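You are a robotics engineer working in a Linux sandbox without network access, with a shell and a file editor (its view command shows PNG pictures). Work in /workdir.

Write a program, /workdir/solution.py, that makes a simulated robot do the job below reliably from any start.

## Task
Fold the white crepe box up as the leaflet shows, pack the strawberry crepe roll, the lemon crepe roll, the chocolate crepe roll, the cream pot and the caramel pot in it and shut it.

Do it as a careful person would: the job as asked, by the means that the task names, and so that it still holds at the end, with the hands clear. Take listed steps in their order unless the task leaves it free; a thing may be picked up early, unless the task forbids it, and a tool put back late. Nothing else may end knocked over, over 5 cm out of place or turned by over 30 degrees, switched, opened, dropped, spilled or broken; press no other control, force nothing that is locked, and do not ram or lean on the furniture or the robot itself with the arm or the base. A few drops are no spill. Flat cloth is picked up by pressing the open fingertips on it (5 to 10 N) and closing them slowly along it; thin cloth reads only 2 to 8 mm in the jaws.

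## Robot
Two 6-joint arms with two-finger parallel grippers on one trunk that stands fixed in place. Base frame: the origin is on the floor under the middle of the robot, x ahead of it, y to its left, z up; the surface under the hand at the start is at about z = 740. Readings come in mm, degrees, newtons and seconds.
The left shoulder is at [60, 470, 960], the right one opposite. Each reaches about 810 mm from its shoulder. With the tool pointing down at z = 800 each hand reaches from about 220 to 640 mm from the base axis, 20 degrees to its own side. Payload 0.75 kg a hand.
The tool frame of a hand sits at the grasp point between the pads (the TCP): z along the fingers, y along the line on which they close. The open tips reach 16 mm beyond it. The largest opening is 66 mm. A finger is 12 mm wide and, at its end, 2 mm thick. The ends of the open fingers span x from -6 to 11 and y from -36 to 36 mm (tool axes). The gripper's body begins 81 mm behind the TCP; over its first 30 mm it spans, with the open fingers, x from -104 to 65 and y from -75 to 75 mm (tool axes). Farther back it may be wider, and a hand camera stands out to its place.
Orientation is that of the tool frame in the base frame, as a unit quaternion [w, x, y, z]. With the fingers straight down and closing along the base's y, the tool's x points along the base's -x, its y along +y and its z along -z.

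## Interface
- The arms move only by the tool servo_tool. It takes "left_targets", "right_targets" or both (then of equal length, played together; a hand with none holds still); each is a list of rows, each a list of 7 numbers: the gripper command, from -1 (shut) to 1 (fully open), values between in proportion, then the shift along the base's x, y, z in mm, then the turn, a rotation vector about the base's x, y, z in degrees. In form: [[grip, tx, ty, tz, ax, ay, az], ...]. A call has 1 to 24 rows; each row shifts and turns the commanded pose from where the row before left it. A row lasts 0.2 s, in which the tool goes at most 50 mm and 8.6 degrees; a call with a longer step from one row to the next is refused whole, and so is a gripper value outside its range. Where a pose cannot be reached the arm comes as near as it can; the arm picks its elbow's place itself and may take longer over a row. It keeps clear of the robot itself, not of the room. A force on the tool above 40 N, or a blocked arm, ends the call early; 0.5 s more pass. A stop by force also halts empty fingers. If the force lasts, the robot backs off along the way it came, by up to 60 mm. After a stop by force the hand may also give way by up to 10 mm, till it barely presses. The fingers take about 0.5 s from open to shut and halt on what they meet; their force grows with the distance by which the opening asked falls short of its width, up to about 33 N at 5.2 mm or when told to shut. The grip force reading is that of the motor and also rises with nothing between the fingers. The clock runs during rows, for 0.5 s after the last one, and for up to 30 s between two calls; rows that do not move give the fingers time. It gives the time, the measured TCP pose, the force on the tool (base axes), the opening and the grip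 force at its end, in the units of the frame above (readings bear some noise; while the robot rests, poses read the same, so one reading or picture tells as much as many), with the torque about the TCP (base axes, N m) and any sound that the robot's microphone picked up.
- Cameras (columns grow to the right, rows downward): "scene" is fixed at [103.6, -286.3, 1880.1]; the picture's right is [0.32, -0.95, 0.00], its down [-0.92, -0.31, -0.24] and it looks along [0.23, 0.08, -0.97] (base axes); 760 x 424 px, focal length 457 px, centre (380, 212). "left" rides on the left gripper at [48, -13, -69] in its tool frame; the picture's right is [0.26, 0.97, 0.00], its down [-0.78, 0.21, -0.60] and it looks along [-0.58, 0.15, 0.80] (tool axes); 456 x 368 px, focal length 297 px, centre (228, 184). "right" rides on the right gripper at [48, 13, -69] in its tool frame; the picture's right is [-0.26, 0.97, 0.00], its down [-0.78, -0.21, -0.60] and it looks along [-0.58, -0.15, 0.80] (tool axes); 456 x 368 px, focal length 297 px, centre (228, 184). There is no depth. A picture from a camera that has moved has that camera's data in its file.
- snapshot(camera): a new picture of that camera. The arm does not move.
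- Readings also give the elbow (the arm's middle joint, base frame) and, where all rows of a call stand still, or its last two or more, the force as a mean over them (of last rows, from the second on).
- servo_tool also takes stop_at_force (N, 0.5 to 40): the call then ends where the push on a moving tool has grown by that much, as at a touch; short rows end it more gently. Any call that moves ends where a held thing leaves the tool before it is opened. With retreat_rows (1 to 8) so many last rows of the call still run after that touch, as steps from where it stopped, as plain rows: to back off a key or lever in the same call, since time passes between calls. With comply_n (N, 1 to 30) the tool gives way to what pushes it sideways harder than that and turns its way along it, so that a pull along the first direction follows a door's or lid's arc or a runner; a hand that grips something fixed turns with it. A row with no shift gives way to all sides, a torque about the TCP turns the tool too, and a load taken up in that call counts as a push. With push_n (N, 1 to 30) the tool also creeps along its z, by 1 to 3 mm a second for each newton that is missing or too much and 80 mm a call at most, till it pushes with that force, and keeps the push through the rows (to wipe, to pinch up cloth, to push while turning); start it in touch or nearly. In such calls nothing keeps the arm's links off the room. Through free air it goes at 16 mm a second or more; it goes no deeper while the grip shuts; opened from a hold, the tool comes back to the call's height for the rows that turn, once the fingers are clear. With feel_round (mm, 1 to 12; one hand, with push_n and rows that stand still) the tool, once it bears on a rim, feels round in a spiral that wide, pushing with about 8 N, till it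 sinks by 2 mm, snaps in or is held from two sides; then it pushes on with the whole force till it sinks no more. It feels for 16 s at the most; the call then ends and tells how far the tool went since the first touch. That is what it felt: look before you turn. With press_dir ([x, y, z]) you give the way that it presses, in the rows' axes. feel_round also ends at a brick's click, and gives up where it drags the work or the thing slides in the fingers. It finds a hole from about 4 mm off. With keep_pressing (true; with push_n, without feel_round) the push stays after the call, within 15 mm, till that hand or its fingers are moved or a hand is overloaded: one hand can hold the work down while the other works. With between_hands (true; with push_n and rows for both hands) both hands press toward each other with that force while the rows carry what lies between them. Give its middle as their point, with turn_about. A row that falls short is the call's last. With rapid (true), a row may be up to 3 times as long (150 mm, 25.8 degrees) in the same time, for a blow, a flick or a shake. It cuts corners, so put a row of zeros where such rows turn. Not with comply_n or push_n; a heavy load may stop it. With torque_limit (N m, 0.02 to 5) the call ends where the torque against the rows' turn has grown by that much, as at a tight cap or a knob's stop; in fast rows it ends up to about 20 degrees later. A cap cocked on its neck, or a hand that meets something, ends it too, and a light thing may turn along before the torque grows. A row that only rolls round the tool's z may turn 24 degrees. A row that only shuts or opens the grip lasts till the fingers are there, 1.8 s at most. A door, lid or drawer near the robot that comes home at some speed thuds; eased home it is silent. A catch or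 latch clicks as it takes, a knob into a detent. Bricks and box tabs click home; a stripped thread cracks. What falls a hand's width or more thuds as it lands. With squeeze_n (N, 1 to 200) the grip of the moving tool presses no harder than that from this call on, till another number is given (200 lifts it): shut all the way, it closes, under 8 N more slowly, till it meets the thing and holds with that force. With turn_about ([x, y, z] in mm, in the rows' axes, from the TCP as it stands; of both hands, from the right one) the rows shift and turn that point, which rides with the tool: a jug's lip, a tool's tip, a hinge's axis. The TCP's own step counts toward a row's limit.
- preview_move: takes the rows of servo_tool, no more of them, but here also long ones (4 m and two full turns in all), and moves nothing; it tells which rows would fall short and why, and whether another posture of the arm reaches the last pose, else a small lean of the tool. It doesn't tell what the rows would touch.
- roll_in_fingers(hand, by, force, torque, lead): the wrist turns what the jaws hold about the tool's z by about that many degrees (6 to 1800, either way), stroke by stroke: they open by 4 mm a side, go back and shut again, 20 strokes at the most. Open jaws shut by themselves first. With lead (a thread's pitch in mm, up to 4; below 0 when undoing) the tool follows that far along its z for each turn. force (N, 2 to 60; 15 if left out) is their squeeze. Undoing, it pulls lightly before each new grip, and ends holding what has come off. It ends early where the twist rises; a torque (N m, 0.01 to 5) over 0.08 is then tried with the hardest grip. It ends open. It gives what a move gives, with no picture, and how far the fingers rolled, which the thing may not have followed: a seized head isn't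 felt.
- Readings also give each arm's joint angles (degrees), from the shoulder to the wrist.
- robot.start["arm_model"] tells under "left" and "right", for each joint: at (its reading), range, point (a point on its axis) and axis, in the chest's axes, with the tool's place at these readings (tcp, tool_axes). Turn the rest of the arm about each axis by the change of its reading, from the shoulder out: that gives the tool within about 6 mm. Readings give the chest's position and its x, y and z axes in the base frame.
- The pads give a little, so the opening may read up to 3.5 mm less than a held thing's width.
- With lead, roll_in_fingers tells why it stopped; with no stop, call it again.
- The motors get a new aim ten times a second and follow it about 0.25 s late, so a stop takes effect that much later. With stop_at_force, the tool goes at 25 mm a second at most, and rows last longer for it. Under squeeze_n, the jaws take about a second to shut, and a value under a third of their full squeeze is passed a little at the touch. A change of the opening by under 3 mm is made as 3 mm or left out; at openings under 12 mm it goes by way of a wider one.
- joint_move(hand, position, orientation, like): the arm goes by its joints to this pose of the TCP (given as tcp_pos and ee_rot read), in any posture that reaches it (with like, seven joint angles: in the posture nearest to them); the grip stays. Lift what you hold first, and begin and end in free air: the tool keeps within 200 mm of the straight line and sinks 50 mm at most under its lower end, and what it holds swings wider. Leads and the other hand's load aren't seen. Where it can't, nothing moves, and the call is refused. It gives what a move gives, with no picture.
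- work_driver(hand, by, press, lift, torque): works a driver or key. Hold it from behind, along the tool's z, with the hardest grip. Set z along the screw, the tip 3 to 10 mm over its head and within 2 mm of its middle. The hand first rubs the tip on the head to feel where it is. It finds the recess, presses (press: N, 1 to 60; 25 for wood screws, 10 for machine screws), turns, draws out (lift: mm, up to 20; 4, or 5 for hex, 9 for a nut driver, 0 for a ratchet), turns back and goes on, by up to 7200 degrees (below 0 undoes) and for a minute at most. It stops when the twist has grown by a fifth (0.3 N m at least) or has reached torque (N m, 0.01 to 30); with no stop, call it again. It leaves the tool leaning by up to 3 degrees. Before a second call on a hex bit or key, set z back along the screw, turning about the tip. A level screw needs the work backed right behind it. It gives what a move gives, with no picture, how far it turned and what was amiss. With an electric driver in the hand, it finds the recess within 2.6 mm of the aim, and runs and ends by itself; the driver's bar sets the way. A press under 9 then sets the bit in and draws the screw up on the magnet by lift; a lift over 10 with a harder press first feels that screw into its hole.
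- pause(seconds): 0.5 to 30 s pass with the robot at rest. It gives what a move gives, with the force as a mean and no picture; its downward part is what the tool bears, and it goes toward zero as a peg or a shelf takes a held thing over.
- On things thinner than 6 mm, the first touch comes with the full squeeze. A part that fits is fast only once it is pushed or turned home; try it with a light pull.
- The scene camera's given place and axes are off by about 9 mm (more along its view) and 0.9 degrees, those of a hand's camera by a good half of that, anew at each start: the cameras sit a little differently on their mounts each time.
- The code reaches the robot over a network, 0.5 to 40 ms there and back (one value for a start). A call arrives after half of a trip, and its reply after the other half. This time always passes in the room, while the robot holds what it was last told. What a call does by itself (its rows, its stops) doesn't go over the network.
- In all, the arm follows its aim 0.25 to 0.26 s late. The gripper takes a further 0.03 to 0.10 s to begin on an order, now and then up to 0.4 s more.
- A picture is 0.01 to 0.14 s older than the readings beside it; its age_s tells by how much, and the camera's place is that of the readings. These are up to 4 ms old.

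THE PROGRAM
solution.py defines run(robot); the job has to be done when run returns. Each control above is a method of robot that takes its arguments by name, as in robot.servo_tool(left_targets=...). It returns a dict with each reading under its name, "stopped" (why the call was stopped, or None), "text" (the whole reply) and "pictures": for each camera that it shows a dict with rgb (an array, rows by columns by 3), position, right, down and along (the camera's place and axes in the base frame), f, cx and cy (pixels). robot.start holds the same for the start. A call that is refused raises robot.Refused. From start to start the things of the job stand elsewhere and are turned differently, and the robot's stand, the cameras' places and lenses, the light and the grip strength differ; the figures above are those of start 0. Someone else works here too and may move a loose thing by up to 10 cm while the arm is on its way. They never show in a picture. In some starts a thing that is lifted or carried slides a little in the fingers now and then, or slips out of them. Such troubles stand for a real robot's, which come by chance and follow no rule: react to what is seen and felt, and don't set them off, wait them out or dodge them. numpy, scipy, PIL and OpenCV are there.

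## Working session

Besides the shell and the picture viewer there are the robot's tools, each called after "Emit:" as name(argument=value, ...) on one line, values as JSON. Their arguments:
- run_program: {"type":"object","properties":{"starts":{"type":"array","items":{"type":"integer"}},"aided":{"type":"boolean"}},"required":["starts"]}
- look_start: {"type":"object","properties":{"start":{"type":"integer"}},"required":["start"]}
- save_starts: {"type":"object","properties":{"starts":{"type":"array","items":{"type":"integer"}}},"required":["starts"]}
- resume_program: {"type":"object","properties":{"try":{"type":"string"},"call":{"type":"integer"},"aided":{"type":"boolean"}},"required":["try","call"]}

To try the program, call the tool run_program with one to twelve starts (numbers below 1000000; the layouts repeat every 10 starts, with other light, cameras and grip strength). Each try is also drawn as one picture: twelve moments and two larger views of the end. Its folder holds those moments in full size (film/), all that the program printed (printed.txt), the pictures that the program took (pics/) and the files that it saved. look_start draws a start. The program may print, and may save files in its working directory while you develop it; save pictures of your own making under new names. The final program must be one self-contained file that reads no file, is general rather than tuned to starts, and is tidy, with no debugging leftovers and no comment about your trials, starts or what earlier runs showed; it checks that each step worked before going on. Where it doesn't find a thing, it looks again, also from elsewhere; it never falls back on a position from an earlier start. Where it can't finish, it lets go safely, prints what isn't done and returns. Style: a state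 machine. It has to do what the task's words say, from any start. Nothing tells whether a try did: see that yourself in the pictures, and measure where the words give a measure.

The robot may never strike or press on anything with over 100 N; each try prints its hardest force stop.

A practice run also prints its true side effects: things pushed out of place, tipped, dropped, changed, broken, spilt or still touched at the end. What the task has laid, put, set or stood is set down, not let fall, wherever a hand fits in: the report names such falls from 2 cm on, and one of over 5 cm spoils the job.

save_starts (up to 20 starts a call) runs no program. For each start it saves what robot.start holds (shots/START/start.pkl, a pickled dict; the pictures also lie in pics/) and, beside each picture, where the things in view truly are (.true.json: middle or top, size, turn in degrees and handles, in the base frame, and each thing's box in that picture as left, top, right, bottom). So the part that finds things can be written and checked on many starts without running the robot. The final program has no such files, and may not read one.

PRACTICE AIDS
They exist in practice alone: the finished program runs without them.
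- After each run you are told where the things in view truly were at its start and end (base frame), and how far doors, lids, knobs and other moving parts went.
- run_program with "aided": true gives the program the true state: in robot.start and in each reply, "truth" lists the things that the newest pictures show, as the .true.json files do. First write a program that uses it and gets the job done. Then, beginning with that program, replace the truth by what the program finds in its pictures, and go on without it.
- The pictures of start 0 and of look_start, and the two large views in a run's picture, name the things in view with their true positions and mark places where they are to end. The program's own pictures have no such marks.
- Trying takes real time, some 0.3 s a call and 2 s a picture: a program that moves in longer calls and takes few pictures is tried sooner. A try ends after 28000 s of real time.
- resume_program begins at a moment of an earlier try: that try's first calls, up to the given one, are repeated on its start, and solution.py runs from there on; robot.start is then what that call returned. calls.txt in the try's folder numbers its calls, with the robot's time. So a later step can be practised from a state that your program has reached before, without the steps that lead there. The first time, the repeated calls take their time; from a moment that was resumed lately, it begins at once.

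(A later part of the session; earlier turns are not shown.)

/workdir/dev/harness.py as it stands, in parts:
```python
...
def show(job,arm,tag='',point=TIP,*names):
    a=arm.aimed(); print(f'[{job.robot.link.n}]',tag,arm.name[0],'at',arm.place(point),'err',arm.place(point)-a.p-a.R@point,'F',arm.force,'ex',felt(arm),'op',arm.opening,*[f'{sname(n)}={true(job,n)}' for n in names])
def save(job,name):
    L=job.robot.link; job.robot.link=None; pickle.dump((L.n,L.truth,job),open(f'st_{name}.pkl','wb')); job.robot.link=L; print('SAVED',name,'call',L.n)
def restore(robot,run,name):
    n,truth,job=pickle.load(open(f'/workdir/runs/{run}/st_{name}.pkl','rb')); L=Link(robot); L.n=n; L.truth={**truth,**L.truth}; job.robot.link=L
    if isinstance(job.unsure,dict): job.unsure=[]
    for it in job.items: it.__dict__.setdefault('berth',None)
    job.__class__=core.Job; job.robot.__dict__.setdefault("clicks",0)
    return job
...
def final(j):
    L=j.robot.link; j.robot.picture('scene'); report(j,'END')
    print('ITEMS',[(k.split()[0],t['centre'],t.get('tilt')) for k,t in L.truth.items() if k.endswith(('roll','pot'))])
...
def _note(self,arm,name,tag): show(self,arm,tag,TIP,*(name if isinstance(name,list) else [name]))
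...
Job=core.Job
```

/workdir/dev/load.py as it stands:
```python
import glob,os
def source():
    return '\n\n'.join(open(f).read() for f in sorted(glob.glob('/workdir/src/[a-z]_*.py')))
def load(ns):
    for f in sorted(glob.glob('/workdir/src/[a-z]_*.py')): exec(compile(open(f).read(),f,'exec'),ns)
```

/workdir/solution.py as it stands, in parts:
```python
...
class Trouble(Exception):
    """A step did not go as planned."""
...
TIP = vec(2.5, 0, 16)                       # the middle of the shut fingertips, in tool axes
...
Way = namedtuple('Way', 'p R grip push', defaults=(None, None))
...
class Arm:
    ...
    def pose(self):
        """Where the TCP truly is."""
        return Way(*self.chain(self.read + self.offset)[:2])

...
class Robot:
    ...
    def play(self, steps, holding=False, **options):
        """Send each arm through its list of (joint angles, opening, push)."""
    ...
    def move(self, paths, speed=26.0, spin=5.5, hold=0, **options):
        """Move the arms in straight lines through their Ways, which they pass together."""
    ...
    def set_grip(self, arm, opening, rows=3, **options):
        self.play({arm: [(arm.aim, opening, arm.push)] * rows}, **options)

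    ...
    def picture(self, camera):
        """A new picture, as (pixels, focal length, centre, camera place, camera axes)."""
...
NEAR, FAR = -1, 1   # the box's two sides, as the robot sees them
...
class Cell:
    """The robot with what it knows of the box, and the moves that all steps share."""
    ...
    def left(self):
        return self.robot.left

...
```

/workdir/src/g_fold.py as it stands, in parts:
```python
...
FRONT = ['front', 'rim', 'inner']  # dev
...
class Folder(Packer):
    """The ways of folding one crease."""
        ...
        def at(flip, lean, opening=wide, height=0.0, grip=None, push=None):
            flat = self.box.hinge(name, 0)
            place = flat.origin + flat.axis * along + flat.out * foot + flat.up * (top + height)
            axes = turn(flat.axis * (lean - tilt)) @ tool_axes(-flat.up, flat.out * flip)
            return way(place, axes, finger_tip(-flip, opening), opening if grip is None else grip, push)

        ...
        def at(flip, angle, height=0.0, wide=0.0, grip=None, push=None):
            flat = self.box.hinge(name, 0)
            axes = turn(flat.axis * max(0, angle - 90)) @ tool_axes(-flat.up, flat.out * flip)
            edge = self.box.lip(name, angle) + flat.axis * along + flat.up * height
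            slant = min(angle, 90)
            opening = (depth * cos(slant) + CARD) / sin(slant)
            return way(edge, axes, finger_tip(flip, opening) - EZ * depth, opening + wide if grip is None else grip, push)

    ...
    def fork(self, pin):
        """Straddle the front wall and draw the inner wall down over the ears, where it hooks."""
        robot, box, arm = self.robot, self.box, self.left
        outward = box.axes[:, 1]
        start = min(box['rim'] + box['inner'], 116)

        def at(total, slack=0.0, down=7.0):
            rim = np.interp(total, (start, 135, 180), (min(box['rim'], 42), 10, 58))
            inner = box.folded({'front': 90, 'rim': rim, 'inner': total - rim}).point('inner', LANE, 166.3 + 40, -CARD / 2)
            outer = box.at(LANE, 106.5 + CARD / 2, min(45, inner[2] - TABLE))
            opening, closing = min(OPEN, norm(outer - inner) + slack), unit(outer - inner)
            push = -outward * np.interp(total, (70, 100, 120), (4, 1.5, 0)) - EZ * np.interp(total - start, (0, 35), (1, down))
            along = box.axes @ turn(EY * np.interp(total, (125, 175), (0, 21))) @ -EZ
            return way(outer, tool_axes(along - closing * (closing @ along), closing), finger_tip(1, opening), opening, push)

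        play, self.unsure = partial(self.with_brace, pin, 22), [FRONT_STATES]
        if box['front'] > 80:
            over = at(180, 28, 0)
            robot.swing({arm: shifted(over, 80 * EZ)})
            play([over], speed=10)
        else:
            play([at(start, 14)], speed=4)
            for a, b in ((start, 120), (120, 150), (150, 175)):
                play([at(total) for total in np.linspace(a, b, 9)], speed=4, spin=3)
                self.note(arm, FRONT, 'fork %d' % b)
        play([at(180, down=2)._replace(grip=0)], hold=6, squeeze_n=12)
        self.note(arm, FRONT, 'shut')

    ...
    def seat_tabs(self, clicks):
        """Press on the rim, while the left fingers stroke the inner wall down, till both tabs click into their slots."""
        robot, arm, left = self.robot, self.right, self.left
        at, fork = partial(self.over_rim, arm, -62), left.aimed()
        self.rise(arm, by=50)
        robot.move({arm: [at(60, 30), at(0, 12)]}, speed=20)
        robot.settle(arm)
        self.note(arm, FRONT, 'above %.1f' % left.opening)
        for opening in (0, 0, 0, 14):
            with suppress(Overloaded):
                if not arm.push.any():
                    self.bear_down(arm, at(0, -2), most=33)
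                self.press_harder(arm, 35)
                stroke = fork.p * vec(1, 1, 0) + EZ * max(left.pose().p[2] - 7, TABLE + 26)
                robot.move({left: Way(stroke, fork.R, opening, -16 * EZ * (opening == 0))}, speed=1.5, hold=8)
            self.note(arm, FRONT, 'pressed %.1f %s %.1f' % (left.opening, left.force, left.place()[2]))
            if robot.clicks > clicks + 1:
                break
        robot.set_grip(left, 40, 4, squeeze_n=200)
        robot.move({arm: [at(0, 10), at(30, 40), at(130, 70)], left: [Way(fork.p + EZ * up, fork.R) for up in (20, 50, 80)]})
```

```bash
cd /workdir && cat runs/120_start116/printed.txt | cut -c1-200; grep -n "" runs/120_start116/calls.txt | sed -n '395,470p' | cut -c1-170
```

```text
Setback in front_wall: the front wall has not come up
Setback in front_wall: stopped in row 1 (right hand): the force on the tool passed its limit at 44 N (the readings are from after the stop); the commanded pose is now the measured one
Setback in front_wall: the front wall has not latched
Setback in front_wall: the front wall has not latched
Setback in front_wall: the front wall has not latched
Setback in front_wall: the front wall has not latched
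Setback in front_wall: stopped in row 9 (left hand): the force on the tool passed its limit at 40 N (the readings are from after the stop); the commanded pose is now the measured one
Not done: raise the front wall and latch the inner wall over the ears; fold the lid's wings and flap; pack the three rolls and the two pots; raise the lid; shut the lid and tuck its flap in.
395:395 596.6 s servo_tool
396:396 597.3 s servo_tool
397:397 599.2 s servo_tool
398:398 600.1 s servo_tool
399:399 604.6 s servo_tool
400:400 604.7 s snapshot
401:401 604.7 s snapshot
402:402 606.6 s servo_tool
403:403 607.4 s servo_tool
404:404 608.2 s servo_tool
405:405 610.1 s servo_tool
406:406 613.6 s servo_tool
407:407 616.1 s servo_tool
408:408 616.1 s snapshot
409:409 616.2 s snapshot
410:410 617.9 s servo_tool
411:411 618.6 s servo_tool
412:412 619.4 s servo_tool
413:413 622.9 s servo_tool
414:414 624.4 s servo_tool
415:415 625.1 s servo_tool
416:416 629.2 s servo_tool
417:417 632.0 s servo_tool
418:418 634.4 s servo_tool
419:419 636.3 s servo_tool
420:420 637.8 s servo_tool
421:421 640.5 s servo_tool
422:422 641.2 s servo_tool
423:423 642.0 s servo_tool
424:424 643.9 s servo_tool
425:425 644.8 s servo_tool
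426:426 646.0 s servo_tool
427:427 650.8 s servo_tool
428:428 653.2 s servo_tool
429:429 656.0 s servo_tool
430:430 658.6 s servo_tool
431:431 659.4 s servo_tool
432:432 660.9 s servo_tool
433:433 662.4 s servo_tool
434:434 663.8 s servo_tool
435:435 665.7 s servo_tool
436:436 667.2 s servo_tool
437:437 668.6 s servo_tool
438:438 673.1 s servo_tool
439:439 673.2 s snapshot
440:440 677.1 s servo_tool
441:441 677.2 s snapshot
442:442 681.2 s servo_tool
443:443 681.6 s snapshot
444:444 686.7 s servo_tool
445:445 686.7 s snapshot
446:446 686.8 s snapshot
447:447 688.3 s servo_tool
448:448 689.0 s servo_tool
449:449 689.8 s servo_tool
450:450 691.1 s servo_tool
451:451 692.6 s servo_tool
452:452 693.8 s servo_tool
453:453 695.2 s servo_tool
454:454 695.2 s snapshot
455:455 695.3 s snapshot
456:456 695.3 s snapshot
457:457 697.6 s servo_tool
458:458 699.4 s servo_tool
459:459 700.1 s servo_tool
460:460 700.8 s servo_tool
461:461 702.5 s servo_tool
462:462 703.5 s servo_tool
463:463 705.6 s servo_tool
464:464 705.6 s snapshot
465:465 705.7 s snapshot
466:466 709.4 s servo_tool
467:467 710.1 s servo_tool
468:468 710.9 s servo_tool
469:469 714.4 s servo_tool
470:470 717.1 s servo_tool
```

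```bash
cd /workdir && python3 - <<'P'
from PIL import Image
import glob
fs=['note_0398_up','note_0401_fork','note_0403_fork','note_0407_shut','note_0412_above','note_0417_pressed']
ims=[Image.open(f'runs/122_start116/{f}.jpg') for f in fs]
w,h=ims[0].size; print(w,h)
o=Image.new('RGB',(3*w,2*h))
for i,m in enumerate(ims): o.paste(m,((i%3)*w,(i//3)*h))
o.save('tmp/sh.png')
P
```

```text
456 368
```

View /workdir/tmp/sh.png

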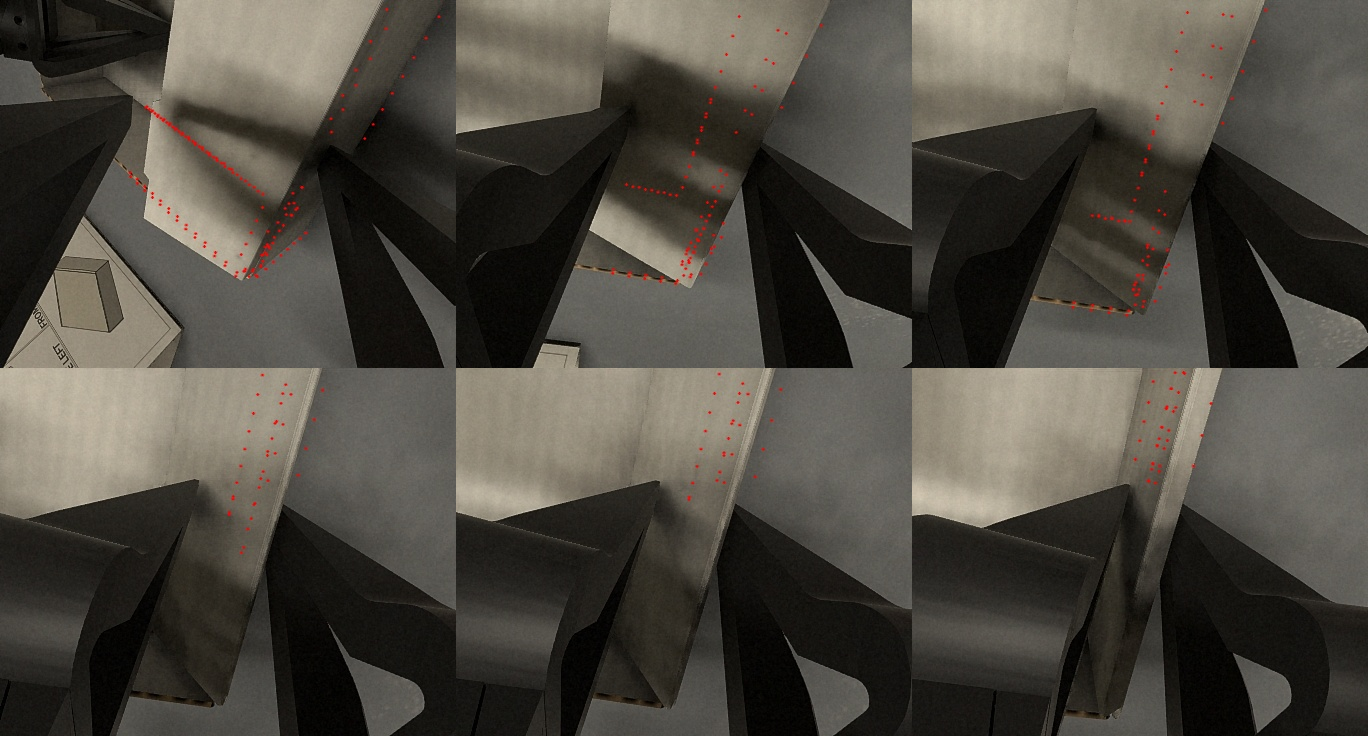

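```bash
cd /workdir && cat dev/build.py | head -40; cat dev/core.py 2>/dev/null | head -20; cat > tmp/forkx.py <<'P'
import sys; sys.path.insert(0,'/workdir/dev')
from harness import *
import harness,json
MORE=[('side',NEAR),('side',FAR)]
def note(self,arm,name,tag):
    if name==FRONT:
        if tag.split()[0] in ('fork','shut','above','pressed'):
            self.robot.picture('left')
            show(self,arm,tag+' gf %s'%self.robot.link.last.get('left_grasp_force'),TIP,*FRONT,*MORE)
    else: harness._note(self,arm,name,tag)
Cell.note=note
_s=core.Job.step
def step(self,state):
    if state=='lid_edges' or self.robot.time>self.t0+260: return 'done'
    return _s(self,state)
core.Job.step=step
@experiment
def run(robot):
    j=restore(robot,RUN,CALL); j.t0=j.robot.time; j.run(j.state); final(j)
RUN,CALL='122_start116',373
P
cp -r src old/src122
python3 - <<'P'
import re
p='/workdir/src/g_fold.py'; s=open(p).read()
s=s.replace("def at(total, slack=0.0, down=7.0):","def at(total, slack=0.0, down=11.0):")
s=s.replace("play([at(total) for total in np.linspace(a, b, 9)], speed=4, spin=3)","play([at(total) for total in np.linspace(a, b, 9)], speed=4, spin=3, squeeze_n=10)")
open(p,'w').write(s)
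P
cp tmp/forkx.py solution.py
```

```text
import sys,re,dis,builtins,types; sys.path.insert(0,'/workdir/dev')
import load
lines=[l for l in load.source().split('\n') if not l.endswith('# dev') and not l.strip().startswith('self.note(')]
s='\n'.join(lines).replace('self.step(state)','getattr(self, state)()')
s=s.replace("def run(self, state='survey'):\n        visits, troubles = Counter(), Counter()","def run(self):\n        state, visits, troubles = 'survey', Counter(), Counter()")
s=re.sub(r'\n{4,}','\n\n\n',s.rstrip()+'\n\n\ndef run(robot):\n    Job(robot).run()\n')
open('/workdir/tmp/final.py','w').write(s)
ns={}; code=compile(s,'final','exec'); exec(code,ns)
def walk(c):
    yield c
    for k in c.co_consts:
        if isinstance(k,types.CodeType): yield from walk(k)
for c in walk(code):
    for i in dis.get_instructions(c):
        if i.opname=='LOAD_GLOBAL' and i.argval not in ns and not hasattr(builtins,i.argval): print('UNDEFINED',i.argval,c.co_name)
names=set(re.findall(r'def (\w+)',s))|{k for k in ns if not k.startswith('__')}
print('unused:',[n for n in names if len(re.findall(r'\b%s\b'%n,s))<2 and not n.startswith('__')])
print(len(s.split('\n')),'lines; longest',max(map(len,s.split('\n'))),'; over 130:',sum(len(l)>130 for l in s.split('\n')))
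import sys; sys.path.insert(0,'/workdir/dev')
import load as _l; _l.load(globals())
import pickle,time
np.set_printoptions(precision=1,suppress=True,linewidth=200)
def draw(view,box,scale=1):
    im=cv2.resize(view.rgb[:,:,::-1],None,fx=scale,fy=scale,interpolation=cv2.INTER_CUBIC if scale>1 else cv2.INTER_AREA)
    for u in view.outline(box).pixels: cv2.circle(im,tuple(np.round((u+.5)*scale*4-2).astype(int)),3,(0,0,255),-1,cv2.LINE_AA,2)
    return im
def sheet(ims,cols,path='/workdir/tmp/m1.png'):
    h=max(i.shape[0] for i in ims);w=max(i.shape[1] for i in ims); M=np.zeros(((len(ims)+cols-1)//cols*h,cols*w,3),np.uint8)
    for k,i in enumerate(ims): r,c=divmod(k,cols); M[r*h:r*h+i.shape[0],c*w:c*w+i.shape[1]]=i
    cv2.imwrite(path,M)
class Fake:
    def __init__(s,start): s.start=start; s.pictures=start['pictures']
    def snapshot(s,camera): return {'pictures':s.pictures}
def cloud(parts):
    out=[]
    for solid,o,A in parts:
        c=solid.corners; P=np.vstack([c]+[(c[i]*(1-t)+c[k]*t)[None] for i in range(len(c)) for k in range(i) for t in (.25,.5,.75)])
        out.append(P@A.T+o)
```

Emit:
resume_program(try="122_start116", call=373, aided=true)

```text
start 116: the program ran to its end; ended at 643 s after 56 calls; force stops 1, the hardest at 41 N; side effects: none; picture: runs/123_start116/film.png
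truly, at the start (base frame, mm): white crepe box middle [437.0, 29.0, 741.0], turned 175.0 degrees; strawberry crepe roll middle [337.0, 269.0, 750.0], turned 62.0 degrees; white crepe box inside top [437.0, 28.0, 743.0], turned 175.0 degrees; lemon crepe roll middle [553.0, 361.0, 750.0], turned 165.0 degrees; chocolate crepe roll middle [591.0, -385.0, 750.0], turned -9.0 degrees; cream pot middle [582.0, -525.0, 750.0], turned -39.0 degrees; caramel pot middle [443.0, -480.0, 750.0], turned -56.0 degrees; white crepe box lid middle [414.0, -231.0, 741.0], turned to 0.0 degrees (shut 90.0, open 0.0); white crepe box lid flap middle [403.0, -354.0, 741.0], turned to 0.0 degrees (shut 90.0, open 0.0); white crepe box right lid wing middle [296.0, -224.0, 741.0], turned to 0.0 degrees (shut 90.0, open 0.0); white crepe box right side middle [310.0, 41.0, 741.0], turned to 0.0 degrees (shut 90.0, open 0.0); white crepe box right front ear middle [322.0, 173.0, 741.0], turned to -0.0 degrees (shut 90.0, open 0.0); white crepe box left lid wing middle [531.0, -245.0, 741.0], turned to 0.0 degrees (shut 90.0, open 0.0); white crepe box back wall middle [425.0, -104.0, 741.0], turned to -0.0 degrees (shut 90.0, open 0.0); white crepe box front wall middle [449.0, 162.0, 741.0], turned to -0.0 degrees (shut 90.0, open 0.0); white crepe box wall top middle [452.0, 192.0, 741.0], turned to -0.0 degrees (shut 90.0, open 0.0)
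truly, at the end (base frame, mm): white crepe box middle [374.0, 2.0, 741.0], turned 178.0 degrees; strawberry crepe roll middle [395.0, 437.0, 750.0], turned -179.0 degrees; white crepe box inside top [374.0, 0.0, 743.0], turned 178.0 degrees; lemon crepe roll middle [410.0, 497.0, 750.0], turned -180.0 degrees; chocolate crepe roll middle [460.0, -564.0, 750.0], turned -180.0 degrees; cream pot middle [582.0, -525.0, 750.0], turned -39.0 degrees; caramel pot middle [443.0, -480.0, 750.0], turned -56.0 degrees; white crepe box right lid wing middle [248.0, -259.0, 742.0], turned to 0.2 degrees (shut 90.0, open 0.0); white crepe box right side middle [272.0, 5.0, 768.0], turned to 89.1 degrees (shut 90.0, open 0.0); white crepe box right back ear middle [298.0, -102.0, 768.0], turned to 84.1 degrees (shut 90.0, open 0.0); white crepe box wall top middle [377.0, 106.0, 795.0], turned to 85.9 degrees (shut 90.0, open 0.0); white crepe box front wall middle [377.0, 109.0, 768.0], turned to 89.5 degrees (shut 90.0, open 0.0); white crepe box inner wall middle [377.0, 102.0, 769.0], turned to 93.3 degrees (shut 90.0, open 0.0)
truly, parts that move: white crepe box lid turns from 90 (shut) to 0 (open) degrees: 0 at the start, -0.1 to 0.1 on the way, 0.1 at the end; white crepe box lid flap turns from 90 (shut) to 0 (open) degrees: 0 at the start, 0 to 0.3 on the way, 0.3 at the end; white crepe box right lid wing turns from 90 (shut) to 0 (open) degrees: 0 at the start, 0 to 0.2 on the way, 0.2 at the end; white crepe box right side turns from 90 (shut) to 0 (open) degrees: 0 at the start, 0 to 135 on the way, 89.1 at the end; white crepe box right front ear turns from 90 (shut) to 0 (open) degrees: -0 at the start, -1.1 to 157.9 on the way, 89.6 at the end; white crepe box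 left lid wing turns from 90 (shut) to 0 (open) degrees: 0 at the start, 0 to 1.3 on the way, 1.2 at the end; white crepe box back wall turns from 90 (shut) to 0 (open) degrees: -0 at the start, -1.3 to 0.7 on the way, 0 at the end; white crepe box front wall turns from 90 (shut) to 0 (open) degrees: -0 at the start, -0.2 to 90.6 on the way, 89.5 at the end
```

```bash
cd /workdir; cat > tmp/fk.sh <<'P'
#!/bin/bash
for R in "$@"; do echo "### $R"; grep -E "fork|shut |above|pressed|!!|TROUBLE|Setback|END|== " runs/$R/log.txt | sed -e 's/ex \[[^]]*\]//' | cut -c1-220; done
P
bash tmp/fk.sh 123_start116
```

```text
### 123_start116
== front_wall call 373 t 555 cpu 1
[396] fork 120 gf None l at [414.   99.7 777.5] err [-3.5  0.6 -5.3] F [-5.7  3.6  4.4]  op 38.1 front=89.9 rim=7.3 inner=119.1 sN=80.0 sF=84.3
[398] fork 150 gf None l at [414.1 101.8 770.1] err [-3.4 -3.3  3.2] F [-1.8  1.7 15.9]  op 30.2 front=89.8 rim=19.9 inner=120.7 sN=80.0 sF=85.1
[400] fork 175 gf None l at [414.1 105.1 764.6] err [-3.5 -7.   5.5] F [-10.9   6.7   9.4]  op 24.0 front=90.4 rim=28.0 inner=125.0 sN=80.0 sF=86.4
[402] shut gf None l at [414.4 106.2 763.7] err [-3.3 -7.4  5.4] F [ 3.1 -4.2 -0.8]  op 21.3 front=90.4 rim=31.8 inner=125.2 sN=80.0 sF=86.7
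[407] above 13.2 gf None r at [310.7 136.1 812.7] err [-0.1  2.5  2.6] F [-0.4 -1.1 -4.2]  op 0.0 front=90.5 rim=46.9 inner=123.4 sN=87.4 sF=87.4
!! 411 ['heard: click, click']
[412] pressed 8.9 [ 8.4 -5.9 17.6] 756.2 gf None r at [310.3 132.5 793.4] err [ 2.   4.2 11.8] F [-1.4 -1.  37.5]  op 0.0 front=90.2 rim=87.4 inner=93.1 sN=89.1 sF=89.1
!! 413 ['stopped in row 1 (right hand): the force on the tool passed its limit at 41 N (the readings are from after the stop); the commanded pose is now the measured one']
TROUBLE 413 play < set_grip < seat_tabs < front_wall
Setback in front_wall: stopped in row 1 (right hand): the force on the tool passed its limit at 41 N (the readings are from after the stop); the commanded pose is now the measured one
== recover call 413 t 612 cpu 2
== front_wall call 424 t 634 cpu 3
[429 t643] END box [376.7   3.3  -1.6] [374.0, 2.0, 741.0] 178.0  front=90/90 rim=86/86 inner=93/93 sN=88/89 feN=89/90 beN=84/84 sF=89/89 feF=89/90 beF=85/84 wF=0/1
```

```bash
cd /workdir && python3 - <<'P'
p='/workdir/src/g_fold.py'; s=open(p).read()
s=s.replace("""        robot.set_grip(left, 40, 4, squeeze_n=200)
        robot.move({arm: [at(0, 10), at(30, 40), at(130, 70)], left""","""        robot.move({arm: at(0, 10), left: Way(left.pose().p, fork.R)})
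        robot.set_grip(left, 40, 4, squeeze_n=200)
        robot.move({arm: [at(0, 10), at(30, 40), at(130, 70)], left""")
open(p,'w').write(s)
s=open('/workdir/tmp/forkx.py').read()
s+='''
_seat=core.Folder.seat_tabs
def seat(self,clicks):
    if self.setbacks<1: raise Trouble('test')
    return _seat(self,clicks)
core.Folder.seat_tabs=seat
'''
open('/workdir/solution.py','w').write(s)
P
```

```text
(no output)
```

Emit:
resume_program(try="122_start116", call=373, aided=true)

```text
start 116: the program ran to its end; ended at 686 s after 80 calls; force stops 0; side effects: none; picture: runs/124_start116/film.png
truly, at the start (base frame, mm): white crepe box middle [437.0, 29.0, 741.0], turned 175.0 degrees; strawberry crepe roll middle [337.0, 269.0, 750.0], turned 62.0 degrees; white crepe box inside top [437.0, 28.0, 743.0], turned 175.0 degrees; lemon crepe roll middle [553.0, 361.0, 750.0], turned 165.0 degrees; chocolate crepe roll middle [591.0, -385.0, 750.0], turned -9.0 degrees; cream pot middle [582.0, -525.0, 750.0], turned -39.0 degrees; caramel pot middle [443.0, -480.0, 750.0], turned -56.0 degrees; white crepe box lid middle [414.0, -231.0, 741.0], turned to 0.0 degrees (shut 90.0, open 0.0); white crepe box lid flap middle [403.0, -354.0, 741.0], turned to 0.0 degrees (shut 90.0, open 0.0); white crepe box right lid wing middle [296.0, -224.0, 741.0], turned to 0.0 degrees (shut 90.0, open 0.0); white crepe box right side middle [310.0, 41.0, 741.0], turned to 0.0 degrees (shut 90.0, open 0.0); white crepe box right front ear middle [322.0, 173.0, 741.0], turned to -0.0 degrees (shut 90.0, open 0.0); white crepe box left lid wing middle [531.0, -245.0, 741.0], turned to 0.0 degrees (shut 90.0, open 0.0); white crepe box back wall middle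 [425.0, -104.0, 741.0], turned to -0.0 degrees (shut 90.0, open 0.0); white crepe box front wall middle [449.0, 162.0, 741.0], turned to -0.0 degrees (shut 90.0, open 0.0); white crepe box wall top middle [452.0, 192.0, 741.0], turned to -0.0 degrees (shut 90.0, open 0.0)
truly, at the end (base frame, mm): white crepe box middle [377.0, 9.0, 742.0], turned 179.0 degrees; strawberry crepe roll middle [395.0, 437.0, 750.0], turned -179.0 degrees; white crepe box inside top [377.0, 8.0, 743.0], turned 179.0 degrees; lemon crepe roll middle [410.0, 497.0, 750.0], turned -180.0 degrees; chocolate crepe roll middle [460.0, -564.0, 750.0], turned -180.0 degrees; cream pot middle [582.0, -525.0, 750.0], turned -39.0 degrees; caramel pot middle [443.0, -480.0, 750.0], turned -56.0 degrees; white crepe box right lid wing middle [255.0, -254.0, 742.0], turned to 0.1 degrees (shut 90.0, open 0.0); white crepe box right back ear middle [303.0, -96.0, 768.0], turned to 84.1 degrees (shut 90.0, open 0.0); white crepe box right side middle [275.0, 11.0, 768.0], turned to 89.2 degrees (shut 90.0, open 0.0); white crepe box wall top middle [378.0, 113.0, 795.0], turned to 86.1 degrees (shut 90.0, open 0.0); white crepe box lid middle [373.0, -252.0, 741.0], turned to 0.0 degrees (shut 90.0, open 0.0); white crepe box front wall middle [378.0, 116.0, 768.0], turned to 89.5 degrees (shut 90.0, open 0.0); white crepe box inner wall middle [378.0, 109.0, 769.0], turned to 93.1 degrees (shut 90.0, open 0.0); white crepe box back wall middle [375.0, -124.0, 742.0], turned to -0.0 degrees (shut 90.0, open 0.0); white crepe box lid flap middle [372.0, -375.0, 742.0], turned to 0.2 degrees (shut 90.0, open 0.0)
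truly, parts that move: white crepe box lid turns from 90 (shut) to 0 (open) degrees: 0 at the start, 0 to 0 on the way, 0 at the end; white crepe box lid flap turns from 90 (shut) to 0 (open) degrees: 0 at the start, 0 to 0.2 on the way, 0.2 at the end; white crepe box right lid wing turns from 90 (shut) to 0 (open) degrees: 0 at the start, 0 to 0.2 on the way, 0.1 at the end; white crepe box right side turns from 90 (shut) to 0 (open) degrees: 0 at the start, 0 to 89.2 on the way, 89.2 at the end; white crepe box right front ear turns from 90 (shut) to 0 (open) degrees: -0 at the start, -0 to 91.5 on the way, 89.6 at the end; white crepe box left lid wing turns from 90 (shut) to 0 (open) degrees: 0 at the start, 0 to 0 on the way, 0 at the end; white crepe box back wall turns from 90 (shut) to 0 (open) degrees: -0 at the start, -0 to 0.1 on the way, -0 at the end; white crepe box front wall turns from 90 (shut) to 0 (open) degrees: -0 at the start, -0 to 90.6 on the way, 89.5 at the end
```

```bash
cd /workdir; bash tmp/fk.sh 124_start116; grep "look" runs/124_start116/log.txt | cut -c1-220
```

```text
### 124_start116
== front_wall call 373 t 555 cpu 0
[395] fork 120 gf None l at [411.6  98.1 779.6] err [-5.1 -1.8 -3.1] F [-6.7  6.3 11.4]  op 37.8 front=90.5 rim=10.4 inner=111.9 sN=80.0 sF=83.3
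[397] fork 150 gf None l at [412.2 100.4 773. ] err [-4.5 -5.5  6.1] F [-9.4  6.6 19.1]  op 33.5 front=90.5 rim=17.7 inner=116.1 sN=80.0 sF=84.1
[399] fork 175 gf None l at [412.4 104.2 766.3] err [-4.4 -8.6  7.2] F [-5.7  2.9 11.3]  op 27.8 front=89.6 rim=29.9 inner=118.0 sN=80.0 sF=85.7
[401] shut gf None l at [412.5 106.2 764.9] err [-4.3 -8.2  6.6] F [-2.6  0.3  2.1]  op 22.4 front=90.4 rim=30.4 inner=124.7 sN=80.0 sF=86.5
TROUBLE 401 seat < front_wall
Setback in front_wall: test
== recover call 401 t 595 cpu 1
== front_wall call 412 t 616 cpu 2
[428] fork 120 gf None l at [414.8  99.5 777.4] err [-2.3 -0.  -5.2] F [ 3.4 -2.9  6.8]  op 38.6 front=89.2 rim=20.2 inner=107.2 sN=80.7 sF=84.9
[430] fork 150 gf None l at [414.8 102.5 768.8] err [-2.4 -3.3  1.9] F [-3.3  2.4 13.2]  op 30.0 front=89.4 rim=28.6 inner=114.4 sN=80.7 sF=85.2
[432] fork 175 gf None l at [414.9 105.7 764.1] err [-2.4 -7.1  5. ] F [-10.9   6.8   8. ]  op 23.5 front=89.8 rim=35.9 inner=119.2 sN=80.7 sF=86.3
[434] shut gf None l at [414.7 107.9 762.5] err [-2.5 -6.5  4.2] F [ 8.  -7.1 -0.8]  op 17.8 front=90.4 rim=39.3 inner=123.9 sN=80.7 sF=87.0
[439] above 9.5 gf None r at [309.1 133.5 808.9] err [-1.4 -0.8 -1.2] F [ 4.5  8.4 -5.6]  op 0.0 front=90.5 rim=55.9 inner=121.5 sN=87.6 sF=87.6
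!! 443 ['heard: click, click']
[444] pressed 8.9 [ 2.7 -3.  16.1] 751.2 gf None r at [309.5 132.8 793.4] err [ 1.4  3.4 10.8] F [ 3.1  3.2 33.2]  op 0.0 front=89.9 rim=87.5 inner=93.0 sN=89.1 sF=89.1
[453 t686] END box [378.9  10.6  -0.8] [377.0, 9.0, 742.0] 179.0  front=90/90 rim=86/86 inner=93/93 sN=88/89 feN=89/90 beN=84/84 sF=89/89 feF=89/90 beF=85/84 wF=0/1
[382 t565] look s0.96 l0.93 box [371.5  10.   -0.6] [370.0, 9.0, 741.0] 179.0  rim=0/1 inner=73/72 sN=78/80 feN=86/85 beN=84/84 sF=83/84 feF=84/85 beF=86/84 wF=0/1
[388 t576] look s0.96 l0.77 box [370.8  11.1  -0.6] [370.0, 9.0, 741.0] 179.0  front=38/38 inner=73/72 sN=77/80 feN=86/85 beN=84/84 sF=83/83 feF=85/85 beF=86/85 wF=0/1
[412 t616] look s0.95 l0.97 box [372.7   9.4  -0.6] [370.0, 8.0, 741.0] 179.0  front=51/51 rim=20/13 inner=70/73 sN=78/81 feN=86/85 beN=84/84 sF=83/83 feF=85/85 beF=85/84 wF=0/1
[421 t631] look s0.95 l0.93 box [371.3  11.1  -0.5] [370.0, 9.0, 741.0] 180.0  front=51/51 rim=19/13 inner=69/73 sN=78/81 feN=86/85 beN=84/84 sF=84/85 feF=85/85 beF=85/86 wF=0/1
[452 t686] look s0.95 l0.95 box [378.9  10.6  -0.8] [377.0, 9.0, 742.0] 179.0  front=90/90 rim=86/86 inner=93/93 sN=88/89 feN=89/90 beN=84/84 sF=89/89 feF=89/90 beF=85/84 wF=0/1
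```

```bash
cd /workdir && python3 dev/build.py && cp tmp/final.py solution.py && cp tmp/final.py old/final125.py && cp -r src old/src125
```

```text
unused: []
2140 lines; longest 130 ; over 130: 0
```

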